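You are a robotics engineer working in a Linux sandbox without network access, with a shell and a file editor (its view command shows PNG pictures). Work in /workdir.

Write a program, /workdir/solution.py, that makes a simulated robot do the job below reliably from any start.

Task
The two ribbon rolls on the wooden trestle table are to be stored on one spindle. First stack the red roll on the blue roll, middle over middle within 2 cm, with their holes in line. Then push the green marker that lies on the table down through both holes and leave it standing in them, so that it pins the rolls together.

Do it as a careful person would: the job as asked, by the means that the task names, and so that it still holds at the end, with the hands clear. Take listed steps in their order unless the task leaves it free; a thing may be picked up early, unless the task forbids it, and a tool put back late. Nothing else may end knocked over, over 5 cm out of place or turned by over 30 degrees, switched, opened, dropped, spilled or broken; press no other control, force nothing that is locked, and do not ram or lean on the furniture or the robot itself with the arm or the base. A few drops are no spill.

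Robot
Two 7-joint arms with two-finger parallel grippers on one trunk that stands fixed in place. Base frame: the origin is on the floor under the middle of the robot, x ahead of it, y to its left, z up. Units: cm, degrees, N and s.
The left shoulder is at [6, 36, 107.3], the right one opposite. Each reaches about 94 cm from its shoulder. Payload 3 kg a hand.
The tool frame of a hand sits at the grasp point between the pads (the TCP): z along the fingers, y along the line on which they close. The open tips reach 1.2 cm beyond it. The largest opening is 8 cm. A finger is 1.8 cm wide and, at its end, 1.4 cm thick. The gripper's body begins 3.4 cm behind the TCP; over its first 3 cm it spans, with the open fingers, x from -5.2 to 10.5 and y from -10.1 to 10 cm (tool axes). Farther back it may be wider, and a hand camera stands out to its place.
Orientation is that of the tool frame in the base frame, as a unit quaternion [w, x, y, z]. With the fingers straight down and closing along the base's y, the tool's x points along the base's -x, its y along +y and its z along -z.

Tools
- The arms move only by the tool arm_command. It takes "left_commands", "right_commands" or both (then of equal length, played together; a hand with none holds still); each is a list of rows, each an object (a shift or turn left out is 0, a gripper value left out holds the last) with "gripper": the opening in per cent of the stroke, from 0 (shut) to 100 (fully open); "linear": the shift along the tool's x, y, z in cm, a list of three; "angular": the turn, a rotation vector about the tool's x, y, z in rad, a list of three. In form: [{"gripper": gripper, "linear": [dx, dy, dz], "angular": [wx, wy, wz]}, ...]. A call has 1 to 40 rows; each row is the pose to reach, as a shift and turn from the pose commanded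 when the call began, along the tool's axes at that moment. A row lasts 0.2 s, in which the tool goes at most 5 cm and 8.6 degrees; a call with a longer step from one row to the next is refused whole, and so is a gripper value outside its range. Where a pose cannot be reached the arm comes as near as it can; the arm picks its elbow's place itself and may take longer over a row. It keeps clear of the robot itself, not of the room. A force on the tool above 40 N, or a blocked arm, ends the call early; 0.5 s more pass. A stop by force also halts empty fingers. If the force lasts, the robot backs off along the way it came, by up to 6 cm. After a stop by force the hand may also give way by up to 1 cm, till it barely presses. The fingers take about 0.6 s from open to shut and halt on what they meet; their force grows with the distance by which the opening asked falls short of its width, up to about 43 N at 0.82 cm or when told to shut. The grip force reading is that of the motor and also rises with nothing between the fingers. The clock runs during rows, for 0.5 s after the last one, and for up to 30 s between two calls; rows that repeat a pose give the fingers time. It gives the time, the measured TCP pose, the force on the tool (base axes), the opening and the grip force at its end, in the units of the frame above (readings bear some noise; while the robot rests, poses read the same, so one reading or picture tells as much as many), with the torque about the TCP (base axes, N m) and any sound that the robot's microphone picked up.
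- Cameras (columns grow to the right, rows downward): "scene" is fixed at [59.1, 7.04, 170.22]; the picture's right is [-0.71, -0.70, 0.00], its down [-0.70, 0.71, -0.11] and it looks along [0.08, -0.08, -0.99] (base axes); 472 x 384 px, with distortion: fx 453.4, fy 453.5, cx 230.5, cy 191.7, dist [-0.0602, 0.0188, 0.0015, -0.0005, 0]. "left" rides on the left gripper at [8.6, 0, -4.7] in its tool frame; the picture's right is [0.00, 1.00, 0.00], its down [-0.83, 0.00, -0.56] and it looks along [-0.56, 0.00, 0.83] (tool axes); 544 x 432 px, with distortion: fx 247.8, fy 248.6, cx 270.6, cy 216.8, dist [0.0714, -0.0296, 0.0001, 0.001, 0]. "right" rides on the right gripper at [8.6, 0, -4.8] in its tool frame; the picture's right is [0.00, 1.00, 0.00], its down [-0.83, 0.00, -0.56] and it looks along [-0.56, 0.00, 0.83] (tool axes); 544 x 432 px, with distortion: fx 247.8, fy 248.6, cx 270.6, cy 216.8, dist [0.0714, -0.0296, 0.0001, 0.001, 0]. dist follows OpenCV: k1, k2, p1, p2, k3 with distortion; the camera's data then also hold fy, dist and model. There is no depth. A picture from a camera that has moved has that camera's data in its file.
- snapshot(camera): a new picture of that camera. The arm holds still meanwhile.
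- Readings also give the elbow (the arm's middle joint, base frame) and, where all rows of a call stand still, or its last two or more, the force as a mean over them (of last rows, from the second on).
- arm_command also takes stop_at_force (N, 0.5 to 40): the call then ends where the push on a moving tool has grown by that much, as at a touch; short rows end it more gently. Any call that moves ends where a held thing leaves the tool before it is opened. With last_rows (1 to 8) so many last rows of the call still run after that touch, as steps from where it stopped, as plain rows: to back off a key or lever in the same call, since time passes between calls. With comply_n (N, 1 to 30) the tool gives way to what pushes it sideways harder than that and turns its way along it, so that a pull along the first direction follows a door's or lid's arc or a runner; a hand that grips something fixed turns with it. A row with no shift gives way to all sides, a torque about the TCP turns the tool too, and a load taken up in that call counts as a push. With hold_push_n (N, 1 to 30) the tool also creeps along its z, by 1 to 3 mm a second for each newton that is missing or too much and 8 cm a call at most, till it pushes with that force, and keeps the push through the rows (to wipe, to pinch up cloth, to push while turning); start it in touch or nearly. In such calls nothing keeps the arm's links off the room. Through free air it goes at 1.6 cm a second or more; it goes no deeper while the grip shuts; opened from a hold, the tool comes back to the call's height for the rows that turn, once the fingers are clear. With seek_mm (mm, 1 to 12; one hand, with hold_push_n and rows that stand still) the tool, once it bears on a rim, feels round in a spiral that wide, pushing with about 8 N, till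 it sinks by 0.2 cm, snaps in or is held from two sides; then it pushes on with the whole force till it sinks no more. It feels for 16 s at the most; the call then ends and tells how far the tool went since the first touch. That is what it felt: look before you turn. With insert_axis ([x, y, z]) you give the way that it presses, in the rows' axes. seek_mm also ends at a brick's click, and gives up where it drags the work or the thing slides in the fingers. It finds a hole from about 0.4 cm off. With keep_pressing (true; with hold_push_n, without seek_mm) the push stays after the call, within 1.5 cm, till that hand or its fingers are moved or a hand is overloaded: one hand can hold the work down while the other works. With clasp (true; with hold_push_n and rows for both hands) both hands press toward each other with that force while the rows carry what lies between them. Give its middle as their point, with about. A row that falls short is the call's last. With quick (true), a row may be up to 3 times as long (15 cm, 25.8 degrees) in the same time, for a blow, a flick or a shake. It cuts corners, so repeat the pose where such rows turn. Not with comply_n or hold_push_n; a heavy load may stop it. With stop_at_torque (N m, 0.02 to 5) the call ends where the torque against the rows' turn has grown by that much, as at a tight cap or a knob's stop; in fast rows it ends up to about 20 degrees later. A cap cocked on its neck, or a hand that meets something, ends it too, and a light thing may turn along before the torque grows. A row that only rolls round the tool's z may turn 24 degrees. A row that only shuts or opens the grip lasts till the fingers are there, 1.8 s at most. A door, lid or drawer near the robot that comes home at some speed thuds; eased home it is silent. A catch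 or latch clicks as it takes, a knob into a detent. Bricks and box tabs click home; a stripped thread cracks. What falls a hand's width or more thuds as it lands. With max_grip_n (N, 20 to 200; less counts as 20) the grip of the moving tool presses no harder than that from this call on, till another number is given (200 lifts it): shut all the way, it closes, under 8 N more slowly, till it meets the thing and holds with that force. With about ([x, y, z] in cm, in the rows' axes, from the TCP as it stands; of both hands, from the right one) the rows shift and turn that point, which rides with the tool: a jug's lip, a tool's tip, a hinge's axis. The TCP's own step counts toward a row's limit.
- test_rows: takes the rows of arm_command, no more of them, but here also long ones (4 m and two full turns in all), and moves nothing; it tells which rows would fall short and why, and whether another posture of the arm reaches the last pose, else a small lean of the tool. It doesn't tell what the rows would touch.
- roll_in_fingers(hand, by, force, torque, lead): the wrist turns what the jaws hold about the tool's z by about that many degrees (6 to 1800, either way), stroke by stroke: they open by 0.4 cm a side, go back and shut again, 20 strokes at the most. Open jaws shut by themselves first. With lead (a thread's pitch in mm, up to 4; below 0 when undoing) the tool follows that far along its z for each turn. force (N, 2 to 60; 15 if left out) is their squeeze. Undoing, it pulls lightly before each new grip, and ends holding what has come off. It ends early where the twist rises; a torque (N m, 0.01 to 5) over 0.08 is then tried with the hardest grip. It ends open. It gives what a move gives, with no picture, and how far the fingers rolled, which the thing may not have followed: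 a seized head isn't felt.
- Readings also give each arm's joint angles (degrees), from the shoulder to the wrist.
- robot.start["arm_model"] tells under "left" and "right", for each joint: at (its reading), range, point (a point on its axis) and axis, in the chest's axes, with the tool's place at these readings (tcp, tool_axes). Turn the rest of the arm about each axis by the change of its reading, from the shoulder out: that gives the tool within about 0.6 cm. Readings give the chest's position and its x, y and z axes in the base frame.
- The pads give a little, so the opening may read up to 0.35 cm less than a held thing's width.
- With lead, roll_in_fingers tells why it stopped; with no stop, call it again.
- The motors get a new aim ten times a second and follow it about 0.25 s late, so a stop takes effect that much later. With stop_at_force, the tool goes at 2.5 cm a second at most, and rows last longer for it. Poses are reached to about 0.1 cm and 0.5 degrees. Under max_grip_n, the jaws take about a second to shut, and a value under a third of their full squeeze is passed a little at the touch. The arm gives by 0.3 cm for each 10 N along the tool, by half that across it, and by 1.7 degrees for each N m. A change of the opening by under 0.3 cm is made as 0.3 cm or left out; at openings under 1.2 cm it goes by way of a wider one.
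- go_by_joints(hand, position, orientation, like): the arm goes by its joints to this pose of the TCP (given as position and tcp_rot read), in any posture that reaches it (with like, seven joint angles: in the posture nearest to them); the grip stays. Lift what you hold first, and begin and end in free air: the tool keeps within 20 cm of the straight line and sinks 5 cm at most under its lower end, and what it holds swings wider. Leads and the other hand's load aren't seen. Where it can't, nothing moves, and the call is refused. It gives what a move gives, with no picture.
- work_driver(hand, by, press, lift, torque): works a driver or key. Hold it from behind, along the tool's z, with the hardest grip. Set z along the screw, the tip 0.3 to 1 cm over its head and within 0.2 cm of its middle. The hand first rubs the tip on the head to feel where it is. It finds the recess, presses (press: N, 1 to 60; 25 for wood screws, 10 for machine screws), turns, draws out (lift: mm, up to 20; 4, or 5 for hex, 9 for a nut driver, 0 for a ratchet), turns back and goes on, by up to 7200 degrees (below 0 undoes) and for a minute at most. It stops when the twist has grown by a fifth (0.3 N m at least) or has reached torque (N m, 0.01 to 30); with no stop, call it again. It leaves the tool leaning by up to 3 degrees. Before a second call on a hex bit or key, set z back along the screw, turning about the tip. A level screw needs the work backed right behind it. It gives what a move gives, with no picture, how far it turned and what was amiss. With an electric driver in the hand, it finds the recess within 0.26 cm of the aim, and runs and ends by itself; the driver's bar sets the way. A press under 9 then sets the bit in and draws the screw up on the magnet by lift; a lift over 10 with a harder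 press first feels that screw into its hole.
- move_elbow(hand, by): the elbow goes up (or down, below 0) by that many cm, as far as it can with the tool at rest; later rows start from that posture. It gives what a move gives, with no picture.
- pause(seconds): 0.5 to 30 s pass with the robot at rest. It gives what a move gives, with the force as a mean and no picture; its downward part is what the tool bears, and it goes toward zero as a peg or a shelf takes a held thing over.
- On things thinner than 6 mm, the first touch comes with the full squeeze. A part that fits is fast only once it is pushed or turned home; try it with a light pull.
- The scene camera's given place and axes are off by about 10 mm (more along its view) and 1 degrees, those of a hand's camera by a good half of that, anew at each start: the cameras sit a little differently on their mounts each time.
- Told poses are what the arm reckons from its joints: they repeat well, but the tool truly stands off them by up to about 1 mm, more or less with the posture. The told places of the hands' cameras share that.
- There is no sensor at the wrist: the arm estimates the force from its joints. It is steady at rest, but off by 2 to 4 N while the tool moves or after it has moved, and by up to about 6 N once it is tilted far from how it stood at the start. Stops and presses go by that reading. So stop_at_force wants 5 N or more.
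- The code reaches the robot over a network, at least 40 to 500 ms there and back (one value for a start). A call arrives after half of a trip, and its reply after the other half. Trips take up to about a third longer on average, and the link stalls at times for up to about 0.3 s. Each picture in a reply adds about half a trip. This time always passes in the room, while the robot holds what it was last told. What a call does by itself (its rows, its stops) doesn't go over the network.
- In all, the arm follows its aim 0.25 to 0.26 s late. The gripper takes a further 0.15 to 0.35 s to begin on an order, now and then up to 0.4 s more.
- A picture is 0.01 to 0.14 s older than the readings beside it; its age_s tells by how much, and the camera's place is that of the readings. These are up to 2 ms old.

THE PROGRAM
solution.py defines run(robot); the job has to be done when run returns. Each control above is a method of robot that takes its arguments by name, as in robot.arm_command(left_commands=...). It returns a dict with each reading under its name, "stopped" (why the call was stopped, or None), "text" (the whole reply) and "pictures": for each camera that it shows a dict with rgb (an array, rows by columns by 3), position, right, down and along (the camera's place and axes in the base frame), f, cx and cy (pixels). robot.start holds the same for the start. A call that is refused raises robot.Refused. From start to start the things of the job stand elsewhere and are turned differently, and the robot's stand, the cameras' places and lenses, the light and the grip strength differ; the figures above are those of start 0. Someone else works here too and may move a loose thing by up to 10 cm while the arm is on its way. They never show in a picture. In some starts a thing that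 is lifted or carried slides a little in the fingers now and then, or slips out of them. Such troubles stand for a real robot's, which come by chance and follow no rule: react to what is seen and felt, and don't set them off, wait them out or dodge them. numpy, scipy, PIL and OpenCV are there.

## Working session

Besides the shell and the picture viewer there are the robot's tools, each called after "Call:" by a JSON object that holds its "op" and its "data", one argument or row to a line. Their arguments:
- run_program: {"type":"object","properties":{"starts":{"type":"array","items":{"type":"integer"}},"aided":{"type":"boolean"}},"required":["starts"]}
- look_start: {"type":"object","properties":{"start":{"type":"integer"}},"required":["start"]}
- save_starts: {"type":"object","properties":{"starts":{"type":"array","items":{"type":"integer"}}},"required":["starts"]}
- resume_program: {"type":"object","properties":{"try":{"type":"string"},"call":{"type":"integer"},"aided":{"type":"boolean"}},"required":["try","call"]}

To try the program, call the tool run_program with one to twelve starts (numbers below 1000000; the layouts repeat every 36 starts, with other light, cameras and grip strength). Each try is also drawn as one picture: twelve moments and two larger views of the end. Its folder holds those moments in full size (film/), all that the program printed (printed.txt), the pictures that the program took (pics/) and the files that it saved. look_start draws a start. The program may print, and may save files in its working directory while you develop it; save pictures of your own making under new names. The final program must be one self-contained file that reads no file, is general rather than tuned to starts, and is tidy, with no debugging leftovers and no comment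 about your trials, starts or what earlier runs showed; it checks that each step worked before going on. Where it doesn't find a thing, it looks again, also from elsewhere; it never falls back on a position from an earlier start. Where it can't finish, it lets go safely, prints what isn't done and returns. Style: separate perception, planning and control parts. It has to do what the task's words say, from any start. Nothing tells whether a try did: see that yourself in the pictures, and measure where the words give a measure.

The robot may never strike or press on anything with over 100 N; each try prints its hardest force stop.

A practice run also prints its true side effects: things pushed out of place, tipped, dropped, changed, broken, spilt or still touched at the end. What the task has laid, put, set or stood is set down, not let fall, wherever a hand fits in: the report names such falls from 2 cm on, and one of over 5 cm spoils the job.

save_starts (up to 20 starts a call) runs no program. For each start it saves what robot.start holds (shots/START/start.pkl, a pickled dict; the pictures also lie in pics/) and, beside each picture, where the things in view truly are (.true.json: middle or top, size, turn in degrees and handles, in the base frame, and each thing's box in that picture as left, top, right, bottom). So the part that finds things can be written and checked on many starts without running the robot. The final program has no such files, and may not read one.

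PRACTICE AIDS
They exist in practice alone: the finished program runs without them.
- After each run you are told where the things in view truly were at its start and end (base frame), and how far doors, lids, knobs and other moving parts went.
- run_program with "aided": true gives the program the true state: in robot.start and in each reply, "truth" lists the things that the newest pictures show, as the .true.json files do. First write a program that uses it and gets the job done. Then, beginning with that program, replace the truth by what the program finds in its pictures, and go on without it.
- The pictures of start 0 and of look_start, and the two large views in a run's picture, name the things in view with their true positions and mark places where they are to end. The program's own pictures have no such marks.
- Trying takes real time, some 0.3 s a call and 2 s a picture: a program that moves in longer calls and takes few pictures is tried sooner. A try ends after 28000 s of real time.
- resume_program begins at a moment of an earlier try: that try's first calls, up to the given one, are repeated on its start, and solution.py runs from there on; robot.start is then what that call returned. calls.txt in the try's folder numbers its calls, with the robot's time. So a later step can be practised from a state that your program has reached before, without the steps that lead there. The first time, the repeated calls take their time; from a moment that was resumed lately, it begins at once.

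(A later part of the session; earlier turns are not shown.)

View /workdir/runs/015_start1106/film.png

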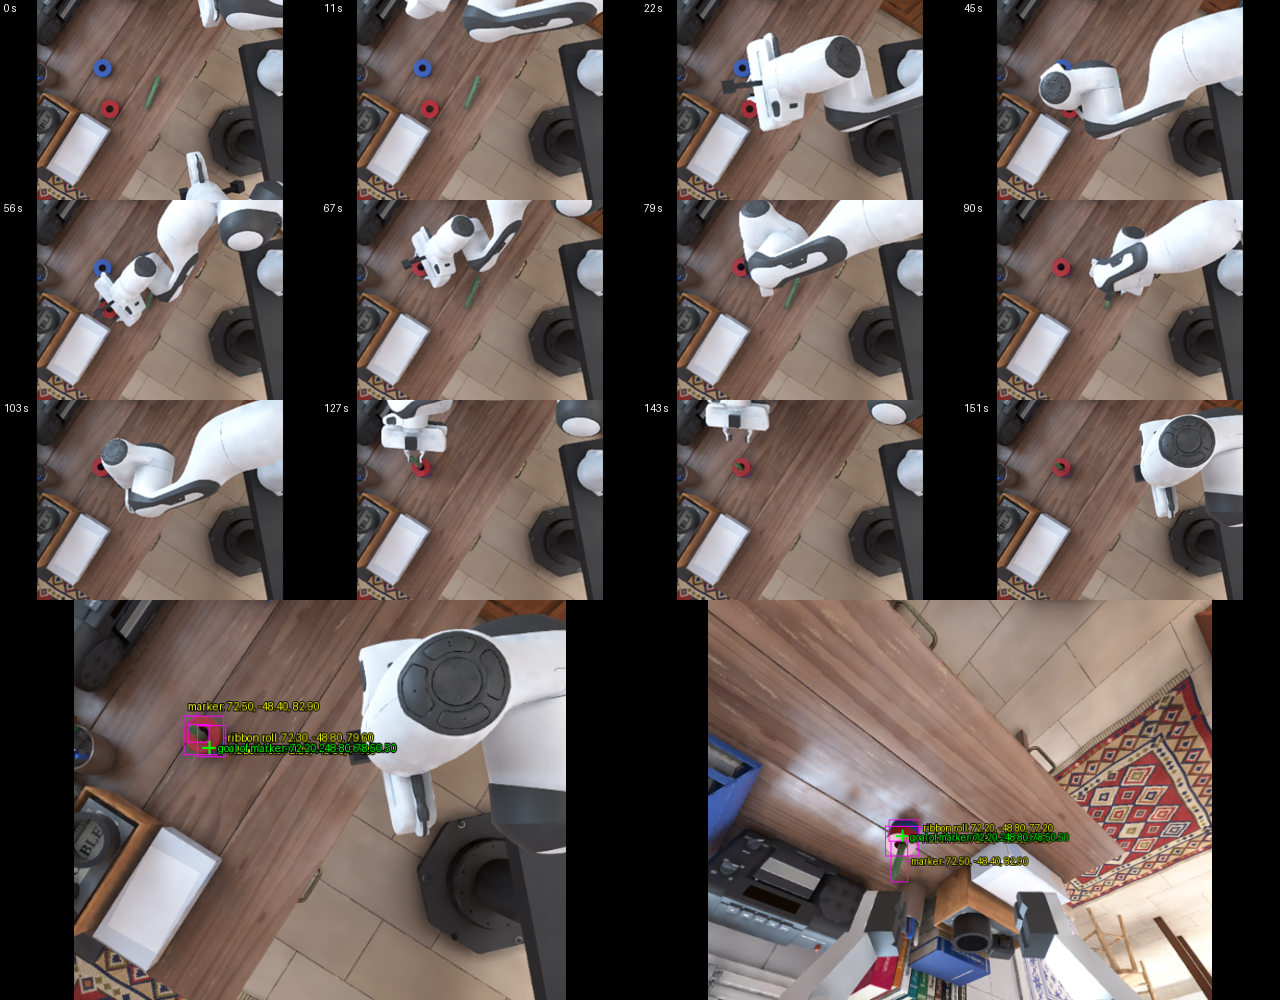

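Call:
{"op": "run_program", "data": {
  "starts": [7200,7201,7202,7203,7204,7205,7206,7207,7231,7233,7234,7235]
}}

```text
start 7200: the program ran to its end; ended at 170 s after 108 calls; force stops 0; side effects: none; picture: runs/016_start7200/film.png
truly, at the start (base frame, cm): ribbon roll middle [77.8, 17.1, 77.2], turned 100.0 degrees; ribbon roll middle [89.2, 10.7, 77.2], turned -166.0 degrees; marker middle [65.8, -9.5, 76.7], turned 90.0 degrees; tissue middle [81.3, 38.9, 82.8], its own corners [[76.2, 46.8, 82.8], [76.4, 30.8, 82.8], [86.4, 30.9, 82.8], [86.2, 46.9, 82.8]], 100% lying open; tissue box middle [81.3, 38.9, 79.4], turned -93.0 degrees
truly, at the end (base frame, cm): ribbon roll middle [89.3, 10.6, 79.6], turned 56.0 degrees; ribbon roll middle [89.2, 10.7, 77.2], turned -166.0 degrees; marker middle [89.3, 10.9, 82.9], turned -85.0 degrees
truly, parts that move: cassette radio rewind key slides from 0 (shut) to 4 (open) mm: -0 at the start, -0 to -0 on the way, -0 at the end; cassette radio play key slides from 0 (shut) to 4 (open) mm: -0 at the start, -0 to -0 on the way, -0 at the end; trestle table drawer slides from 0 (shut) to 336 (open) mm: 0 at the start, 0 to 0 on the way, 0 at the end; cassette radio cassette door turns from 0 (shut) to 48 (open) degrees: 0 at the start, 0 to 0 on the way, 0 at the end; cassette radio mode switch slides from 0 (shut) to 36 (open) mm: 0 at the start, 0 to 0 on the way, 0 at the end; cassette radio forward key slides from 0 (shut) to 4 (open) mm: -0 at the start, -0 to -0 on the way, -0 at the end; cassette radio stop key slides from 0 (shut) to 4 (open) mm: -0 at the start, -0 to -0 on the way, -0 at the end; cassette radio tuning dial turns from 0 (shut) to 270 (open) degrees: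 40 at the start, 40 to 40 on the way, 40 at the end
Setback: the marker slipped out of the fingers.
Setback: the marker slipped out of the fingers.
Done: the red roll lies on the blue one, and the marker stands in both holes.

start 7201: the program ran to its end; ended at 136 s after 77 calls; force stops 0; side effects: none; picture: runs/016_start7201/film.png
truly, at the start (base frame, cm): ribbon roll middle [68.1, 8.7, 77.2], turned -41.0 degrees; ribbon roll middle [81.4, 5.6, 77.2], turned -159.0 degrees; marker middle [73.5, -12.7, 76.7], turned -2.0 degrees; tissue middle [84.9, 43.8, 82.8], its own corners [[79.5, 51.6, 82.8], [80.2, 35.6, 82.8], [90.2, 36.1, 82.8], [89.5, 52.0, 82.8]], 100% lying open; tissue box middle [84.9, 43.8, 79.4], turned -92.0 degrees; duct tape roll middle [98.2, 39.5, 88.8], turned -2.0 degrees; webcam middle [98.0, 49.2, 88.6], turned -62.0 degrees; cable box middle [98.4, 44.0, 81.6], turned -92.0 degrees
truly, at the end (base frame, cm): ribbon roll middle [81.4, 5.6, 79.6], turned -38.0 degrees; ribbon roll middle [81.4, 5.6, 77.2], turned -159.0 degrees; marker middle [81.5, 5.5, 82.9], turned -45.0 degrees
truly, parts that move: trestle table drawer slides from 0 (shut) to 336 (open) mm: 0 at the start, 0 to 0 on the way, 0 at the end; cassette radio cassette door turns from 0 (shut) to 48 (open) degrees: 0 at the start, 0 to 0 on the way, 0 at the end; cassette radio volume dial turns from 0 (shut) to 240 (open) degrees: 0 at the start, 0 to 0 on the way, 0 at the end; cassette radio tuning dial turns from 0 (shut) to 270 (open) degrees: 40 at the start, 40 to 40 on the way, 40 at the end; cassette radio rewind key slides from 0 (shut) to 4 (open) mm: -0 at the start, -0 to -0 on the way, -0 at the end; cassette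 radio play key slides from 0 (shut) to 4 (open) mm: -0 at the start, -0 to -0 on the way, -0 at the end; cassette radio forward key slides from 0 (shut) to 4 (open) mm: -0 at the start, -0 to -0 on the way, -0 at the end; cassette radio stop key slides from 0 (shut) to 4 (open) mm: -0 at the start, -0 to -0 on the way, -0 at the end
Done: the red roll lies on the blue one, and the marker stands in both holes.

start 7202: the program ran to its end; ended at 171 s after 107 calls; force stops 0; side effects: none; picture: runs/016_start7202/film.png
truly, at the start (base frame, cm): ribbon roll middle [82.2, 13.7, 77.2], turned -154.0 degrees; ribbon roll middle [71.0, -2.3, 77.2], turned 93.0 degrees; marker middle [61.2, -12.7, 76.7], turned 123.0 degrees; tissue middle [83.8, 32.1, 82.8], its own corners [[79.2, 40.3, 82.8], [78.4, 24.3, 82.8], [88.4, 23.9, 82.8], [89.2, 39.9, 82.8]], 100% lying open; tissue box middle [83.8, 32.1, 79.4], turned -97.0 degrees; duct tape roll middle [96.7, 26.6, 88.8], turned -7.0 degrees
truly, at the end (base frame, cm): ribbon roll middle [71.0, -2.4, 79.6], turned -169.0 degrees; ribbon roll middle [71.0, -2.3, 77.2], turned 93.0 degrees; marker middle [71.0, -2.4, 82.9], turned 15.0 degrees
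truly, parts that move: trestle table drawer slides from 0 (shut) to 336 (open) mm: 0 at the start, 0 to 0 on the way, 0 at the end; cassette radio tuning dial turns from 0 (shut) to 270 (open) degrees: 40 at the start, 40 to 40 on the way, 40 at the end; cassette radio cassette door turns from 0 (shut) to 48 (open) degrees: 0 at the start, 0 to 0 on the way, 0 at the end; cassette radio rewind key slides from 0 (shut) to 4 (open) mm: -0 at the start, -0 to -0 on the way, -0 at the end; cassette radio volume dial turns from 0 (shut) to 240 (open) degrees: 0 at the start, 0 to 0 on the way, 0 at the end
Done: the red roll lies on the blue one, and the marker stands in both holes.

start 7203: the program ran to its end; ended at 197 s after 129 calls; force stops 0; side effects: none; picture: runs/016_start7203/film.png
truly, at the start (base frame, cm): ribbon roll middle [87.0, 20.1, 77.2], turned 179.0 degrees; ribbon roll middle [89.0, -15.2, 77.2], turned -8.0 degrees; marker middle [65.3, -1.3, 76.7], turned -165.0 degrees
truly, at the end (base frame, cm): ribbon roll middle [89.0, -15.2, 79.6], turned 173.0 degrees; ribbon roll middle [89.1, -15.1, 77.2], turned -7.0 degrees; marker middle [89.1, -15.0, 82.9], turned -135.0 degrees
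truly, parts that move: trestle table drawer slides from 0 (shut) to 336 (open) mm: 0 at the start, 0 to 0 on the way, 0 at the end; cassette radio cassette door turns from 0 (shut) to 48 (open) degrees: 0 at the start, 0 to 0 on the way, 0 at the end; cassette radio tuning dial turns from 0 (shut) to 270 (open) degrees: 40 at the start, 40 to 40 on the way, 40 at the end; cassette radio volume dial turns from 0 (shut) to 240 (open) degrees: 0 at the start, 0 to 0 on the way, 0 at the end; cassette radio eject key slides from 0 (shut) to 4 (open) mm: -0 at the start, -0 to -0 on the way, -0 at the end; cassette radio stop key slides from 0 (shut) to 4 (open) mm: -0 at the start, -0 to -0 on the way, -0 at the end; cassette radio forward key slides from 0 (shut) to 4 (open) mm: -0 at the start, -0 to -0 on the way, -0 at the end; cassette radio play key slides from 0 (shut) to 4 (open) mm: -0 at the start, -0 to -0 on the way, -0 at the end
Done: the red roll lies on the blue one, and the marker stands in both holes.

start 7204: the program ran to its end; ended at 174 s after 116 calls; force stops 0; side effects: none; picture: runs/016_start7204/film.png
truly, at the start (base frame, cm): ribbon roll middle [64.0, 22.7, 77.2], turned 118.0 degrees; ribbon roll middle [60.8, 6.7, 77.2], turned 110.0 degrees; marker middle [77.1, 0.8, 76.7], turned 172.0 degrees; tissue middle [73.5, 45.3, 82.8], its own corners [[67.3, 52.4, 82.8], [69.8, 36.6, 82.8], [79.7, 38.2, 82.8], [77.2, 54.0, 82.8]], 100% lying open; tissue box middle [73.5, 45.3, 79.4], turned -85.0 degrees
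truly, at the end (base frame, cm): ribbon roll middle [60.8, 6.6, 79.6], turned 103.0 degrees; ribbon roll middle [60.8, 6.7, 77.2], turned 110.0 degrees; marker middle [60.9, 6.6, 82.9], turned 47.0 degrees; tissue middle [73.5, 45.3, 82.8], its own corners [[67.3, 52.4, 82.8], [69.8, 36.6, 82.8], [79.7, 38.2, 82.8], [77.2, 54.0, 82.8]], 100% lying open; tissue box middle [73.5, 45.3, 79.4], turned -85.0 degrees
truly, parts that move: trestle table drawer slides from 0 (shut) to 336 (open) mm: 0 at the start, 0 to 0 on the way, 0 at the end; cassette radio tuning dial turns from 0 (shut) to 270 (open) degrees: 40 at the start, 40 to 40 on the way, 40 at the end
Setback: the marker is not where it was.
Done: the red roll lies on the blue one, and the marker stands in both holes.

start 7205: the program ran to its end; ended at 130 s after 86 calls; force stops 0; side effects: none; picture: runs/016_start7205/film.png
truly, at the start (base frame, cm): ribbon roll middle [88.4, 14.3, 77.2], turned -81.0 degrees; ribbon roll middle [87.8, -3.1, 77.2], turned 165.0 degrees; marker middle [61.1, -18.6, 76.7], turned -124.0 degrees; tissue middle [81.1, 37.5, 82.8], its own corners [[76.1, 45.6, 82.8], [76.0, 29.6, 82.8], [86.0, 29.5, 82.8], [86.1, 45.5, 82.8]], 100% lying open; tissue box middle [81.1, 37.5, 79.4], turned -94.0 degrees
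truly, at the end (base frame, cm): ribbon roll middle [87.9, -3.1, 79.6], turned -142.0 degrees; ribbon roll middle [87.8, -3.1, 77.2], turned 165.0 degrees; marker middle [87.9, -3.2, 82.9], turned 74.0 degrees
truly, parts that move: cassette radio rewind key slides from 0 (shut) to 4 (open) mm: -0 at the start, -0 to -0 on the way, -0 at the end; cassette radio play key slides from 0 (shut) to 4 (open) mm: -0 at the start, -0 to -0 on the way, -0 at the end; cassette radio forward key slides from 0 (shut) to 4 (open) mm: -0 at the start, -0 to -0 on the way, -0 at the end; cassette radio stop key slides from 0 (shut) to 4 (open) mm: -0 at the start, -0 to -0 on the way, -0 at the end; trestle table drawer slides from 0 (shut) to 336 (open) mm: 0 at the start, 0 to 0 on the way, 0 at the end; cassette radio tuning dial turns from 0 (shut) to 270 (open) degrees: 40 at the start, 40 to 40 on the way, 40 at the end; cassette radio eject key slides from 0 (shut) to 4 (open) mm: -0 at the start, -0 to -0 on the way, -0 at the end; cassette radio cassette door turns from 0 (shut) to 48 (open) degrees: 0 at the start, 0 to 0 on the way, 0 at the end
Setback: the marker is not where it was.
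Done: the red roll lies on the blue one, and the marker stands in both holes.

start 7206: the program ran to its end; ended at 197 s after 124 calls; force stops 0; side effects: none; picture: runs/016_start7206/film.png
truly, at the start (base frame, cm): ribbon roll middle [87.9, 0.7, 77.2], turned -146.0 degrees; ribbon roll middle [78.3, -19.0, 77.2], turned 130.0 degrees; marker middle [65.2, -14.8, 76.7], turned 23.0 degrees
truly, at the end (base frame, cm): ribbon roll middle [78.3, -18.9, 79.6], turned -177.0 degrees; ribbon roll middle [78.3, -19.0, 77.2], turned 130.0 degrees; marker middle [78.3, -18.8, 82.9], turned -30.0 degrees
truly, parts that move: cassette radio rewind key slides from 0 (shut) to 4 (open) mm: -0 at the start, -0 to -0 on the way, -0 at the end; cassette radio play key slides from 0 (shut) to 4 (open) mm: -0 at the start, -0 to -0 on the way, -0 at the end; cassette radio mode switch slides from 0 (shut) to 36 (open) mm: 0 at the start, 0 to 0 on the way, 0 at the end; cassette radio forward key slides from 0 (shut) to 4 (open) mm: -0 at the start, -0 to -0 on the way, -0 at the end; cassette radio stop key slides from 0 (shut) to 4 (open) mm: -0 at the start, -0 to -0 on the way, -0 at the end; cassette radio tuning dial turns from 0 (shut) to 270 (open) degrees: 40 at the start, 40 to 40 on the way, 40 at the end; cassette radio cassette door turns from 0 (shut) to 48 (open) degrees: 0 at the start, 0 to 0 on the way, 0 at the end; cassette radio eject key slides from 0 (shut) to 4 (open) mm: -0 at the start, -0 to -0 on the way, -0 at the end
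Done: the red roll lies on the blue one, and the marker stands in both holes.

start 7207: the program ran to its end; ended at 226 s after 117 calls; force stops 0; side effects: none; picture: runs/016_start7207/film.png
truly, at the start (base frame, cm): ribbon roll middle [91.2, 8.9, 77.2], turned -12.0 degrees; ribbon roll middle [69.0, -10.3, 77.2], turned -63.0 degrees; marker middle [80.1, -11.6, 76.7], turned -3.0 degrees; tissue middle [83.8, 34.7, 82.8], its own corners [[78.6, 42.5, 82.8], [79.1, 26.5, 82.8], [89.1, 26.8, 82.8], [88.6, 42.8, 82.8]], 100% lying open; tissue box middle [83.8, 34.7, 79.4], turned -92.0 degrees
truly, at the end (base frame, cm): ribbon roll middle [69.1, -10.3, 79.6], turned -72.0 degrees; ribbon roll middle [69.0, -10.3, 77.2], turned -63.0 degrees; marker middle [69.1, -10.3, 82.9], turned -165.0 degrees
truly, parts that move: cassette radio rewind key slides from 0 (shut) to 4 (open) mm: -0 at the start, -0 to -0 on the way, -0 at the end; cassette radio play key slides from 0 (shut) to 4 (open) mm: -0 at the start, -0 to -0 on the way, -0 at the end; cassette radio forward key slides from 0 (shut) to 4 (open) mm: -0 at the start, -0 to -0 on the way, -0 at the end; trestle table drawer slides from 0 (shut) to 336 (open) mm: 0 at the start, 0 to 0 on the way, 0 at the end; cassette radio cassette door turns from 0 (shut) to 48 (open) degrees: 0 at the start, 0 to 0 on the way, 0 at the end; cassette radio tuning dial turns from 0 (shut) to 270 (open) degrees: 40 at the start, 40 to 40 on the way, 40 at the end; cassette radio volume dial turns from 0 (shut) to 240 (open) degrees: 0 at the start, 0 to 0 on the way, 0 at the end; cassette radio stop key slides from 0 (shut) to 4 (open) mm: -0 at the start, -0 to -0 on the way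, -0 at the end
Done: the red roll lies on the blue one, and the marker stands in both holes.

start 7231: the program ran to its end; ended at 134 s after 74 calls; force stops 0; side effects: none; picture: runs/016_start7231/film.png
truly, at the start (base frame, cm): ribbon roll middle [66.6, 10.1, 77.2], turned 92.0 degrees; ribbon roll middle [59.3, -2.2, 77.2], turned -146.0 degrees; marker middle [76.0, -19.5, 76.7], turned 62.0 degrees; tissue middle [80.0, 33.3, 82.8], its own corners [[75.0, 41.3, 82.8], [75.0, 25.3, 82.8], [85.0, 25.3, 82.8], [85.0, 41.3, 82.8]], 100% lying open; tissue box middle [80.0, 33.3, 79.4], turned -94.0 degrees; duct tape roll middle [93.2, 28.4, 88.8], turned -4.0 degrees; webcam middle [93.4, 38.1, 88.6], turned -64.0 degrees; cable box middle [93.5, 32.9, 81.6], turned -94.0 degrees; wooden box middle [93.5, 32.9, 81.7], turned -94.0 degrees; trestle table drawer middle [73.1, -2.1, 65.8], slid to 0.0 (shut 0.0, open 33.6); ballpoint pen middle [102.1, 16.5, 83.4], turned 0.0 degrees
truly, at the end (base frame, cm): ribbon roll middle [59.3, -2.3, 79.6], turned 78.0 degrees; ribbon roll middle [59.3, -2.2, 77.2], turned -146.0 degrees; marker middle [59.4, -2.1, 82.9], turned 150.0 degrees
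truly, parts that move: trestle table drawer slides from 0 (shut) to 336 (open) mm: 0 at the start, 0 to 0 on the way, 0 at the end; cassette radio tuning dial turns from 0 (shut) to 270 (open) degrees: 40 at the start, 40 to 40 on the way, 40 at the end; cassette radio volume dial turns from 0 (shut) to 240 (open) degrees: 0 at the start, 0 to 0 on the way, 0 at the end; cassette radio cassette door turns from 0 (shut) to 48 (open) degrees: 0 at the start, 0 to 0 on the way, 0 at the end
Done: the red roll lies on the blue one, and the marker stands in both holes.

start 7233: the program ran to its end; ended at 239 s after 121 calls; force stops 0; side effects: none; picture: runs/016_start7233/film.png
truly, at the start (base frame, cm): ribbon roll middle [80.2, 25.6, 77.2], turned 129.0 degrees; ribbon roll middle [75.0, 8.6, 77.2], turned -115.0 degrees; marker middle [80.9, -5.3, 76.7], turned -164.0 degrees; tissue middle [78.7, 43.3, 82.8], its own corners [[73.4, 51.1, 82.8], [73.9, 35.1, 82.8], [83.9, 35.4, 82.8], [83.4, 51.4, 82.8]], 100% lying open; tissue box middle [78.7, 43.3, 79.4], turned -92.0 degrees
truly, at the end (base frame, cm): ribbon roll middle [74.9, 8.7, 79.6], turned 115.0 degrees; ribbon roll middle [75.0, 8.6, 77.2], turned -115.0 degrees; marker middle [74.9, 8.6, 82.9], turned -165.0 degrees
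truly, parts that move: cassette radio rewind key slides from 0 (shut) to 4 (open) mm: -0 at the start, -0 to -0 on the way, -0 at the end; cassette radio play key slides from 0 (shut) to 4 (open) mm: -0 at the start, -0 to -0 on the way, -0 at the end; cassette radio forward key slides from 0 (shut) to 4 (open) mm: -0 at the start, -0 to -0 on the way, -0 at the end; cassette radio stop key slides from 0 (shut) to 4 (open) mm: -0 at the start, -0 to -0 on the way, -0 at the end; cassette radio eject key slides from 0 (shut) to 4 (open) mm: -0 at the start, -0 to -0 on the way, -0 at the end; trestle table drawer slides from 0 (shut) to 336 (open) mm: 0 at the start, 0 to 0 on the way, 0 at the end; cassette radio tuning dial turns from 0 (shut) to 270 (open) degrees: 40 at the start, 40 to 40 on the way, 40 at the end; cassette radio volume dial turns from 0 (shut) to 240 (open) degrees: 0 at the start, 0 to 0 on the way, 0 at the end
Setback: the marker is not where it was.
Done: the red roll lies on the blue one, and the marker stands in both holes.

start 7234: the program ran to its end; ended at 273 s after 155 calls; force stops 0; side effects: none; picture: runs/016_start7234/film.png
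truly, at the start (base frame, cm): ribbon roll middle [85.9, 12.5, 77.2], turned 88.0 degrees; ribbon roll middle [77.7, -14.6, 77.2], turned 162.0 degrees; marker middle [68.5, 1.2, 76.7], turned -164.0 degrees; tissue middle [77.5, 43.5, 82.8], its own corners [[71.4, 50.8, 82.8], [73.7, 34.9, 82.8], [83.6, 36.3, 82.8], [81.3, 52.2, 82.8]], 100% lying open; tissue box middle [77.5, 43.5, 79.4], turned -86.0 degrees
truly, at the end (base frame, cm): ribbon roll middle [77.7, -14.7, 79.6], turned 73.0 degrees; ribbon roll middle [77.7, -14.6, 77.2], turned 162.0 degrees; marker middle [77.7, -14.8, 82.9], turned -75.0 degrees; tissue middle [77.5, 43.5, 82.8], its own corners [[71.4, 50.8, 82.8], [73.7, 34.9, 82.8], [83.6, 36.3, 82.8], [81.3, 52.2, 82.8]], 100% lying open
truly, parts that move: cassette radio rewind key slides from 0 (shut) to 4 (open) mm: -0 at the start, -0 to -0 on the way, -0 at the end; cassette radio play key slides from 0 (shut) to 4 (open) mm: -0 at the start, -0 to -0 on the way, -0 at the end; cassette radio forward key slides from 0 (shut) to 4 (open) mm: -0 at the start, -0 to -0 on the way, -0 at the end; cassette radio stop key slides from 0 (shut) to 4 (open) mm: -0 at the start, -0 to -0 on the way, -0 at the end; cassette radio eject key slides from 0 (shut) to 4 (open) mm: -0 at the start, -0 to -0 on the way, -0 at the end; cassette radio mode switch slides from 0 (shut) to 36 (open) mm: 0 at the start, 0 to 0 on the way, 0 at the end; trestle table drawer slides from 0 (shut) to 336 (open) mm: 0 at the start, 0 to 0 on the way, 0 at the end; cassette radio tuning dial turns from 0 (shut) to 270 (open) degrees: 40 at the start, 40 to 40 on the way, 40 at the end
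Setback: the marker slipped out of the fingers.
Setback: the marker slipped out of the fingers.
Setback: the marker slipped out of the fingers.
Done: the red roll lies on the blue one, and the marker stands in both holes.

start 7235: the program ran to its end; ended at 182 s after 115 calls; force stops 0; side effects: none; picture: runs/016_start7235/film.png
truly, at the start (base frame, cm): ribbon roll middle [63.0, 17.1, 77.2], turned -96.0 degrees; ribbon roll middle [89.2, 9.2, 77.2], turned 104.0 degrees; marker middle [76.3, -16.0, 76.7], turned 89.0 degrees; tissue middle [82.0, 36.2, 82.8], its own corners [[77.0, 44.2, 82.8], [76.9, 28.2, 82.8], [86.9, 28.1, 82.8], [87.0, 44.1, 82.8]], 100% lying open; letter middle [100.6, -35.9, 83.7], turned -84.0 degrees
truly, at the end (base frame, cm): ribbon roll middle [89.3, 9.2, 79.6], turned -81.0 degrees; ribbon roll middle [89.3, 9.1, 77.2], turned 104.0 degrees; marker middle [89.4, 9.2, 82.9], turned -168.0 degrees
truly, parts that move: cassette radio rewind key slides from 0 (shut) to 4 (open) mm: -0 at the start, -0 to -0 on the way, -0 at the end; trestle table drawer slides from 0 (shut) to 336 (open) mm: 0 at the start, 0 to 0 on the way, 0 at the end; cassette radio cassette door turns from 0 (shut) to 48 (open) degrees: 0 at the start, 0 to 0 on the way, 0 at the end; cassette radio play key slides from 0 (shut) to 4 (open) mm: -0 at the start, -0 to -0 on the way, -0 at the end; cassette radio forward key slides from 0 (shut) to 4 (open) mm: -0 at the start, -0 to -0 on the way, -0 at the end; cassette radio stop key slides from 0 (shut) to 4 (open) mm: -0 at the start, -0 to -0 on the way, -0 at the end; cassette radio tuning dial turns from 0 (shut) to 270 (open) degrees: 40 at the start, 40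 to 40 on the way, 40 at the end; cassette radio volume dial turns from 0 (shut) to 240 (open) degrees: 0 at the start, 0 to 0 on the way, 0 at the end
Setback: the marker is not where it was.
Setback: the marker is not where it was.
Setback: the marker slipped out of the fingers.
Done: the red roll lies on the blue one, and the marker stands in both holes.
```

```bash
cd /workdir; wc -l solution.py; md5sum solution.py; ls
```

```text
1885 solution.py
d04a0ab55cf3a6d3dfe2a23da35615e8  solution.py
dev
pics
runs
shots
solution.py
src
start0
```

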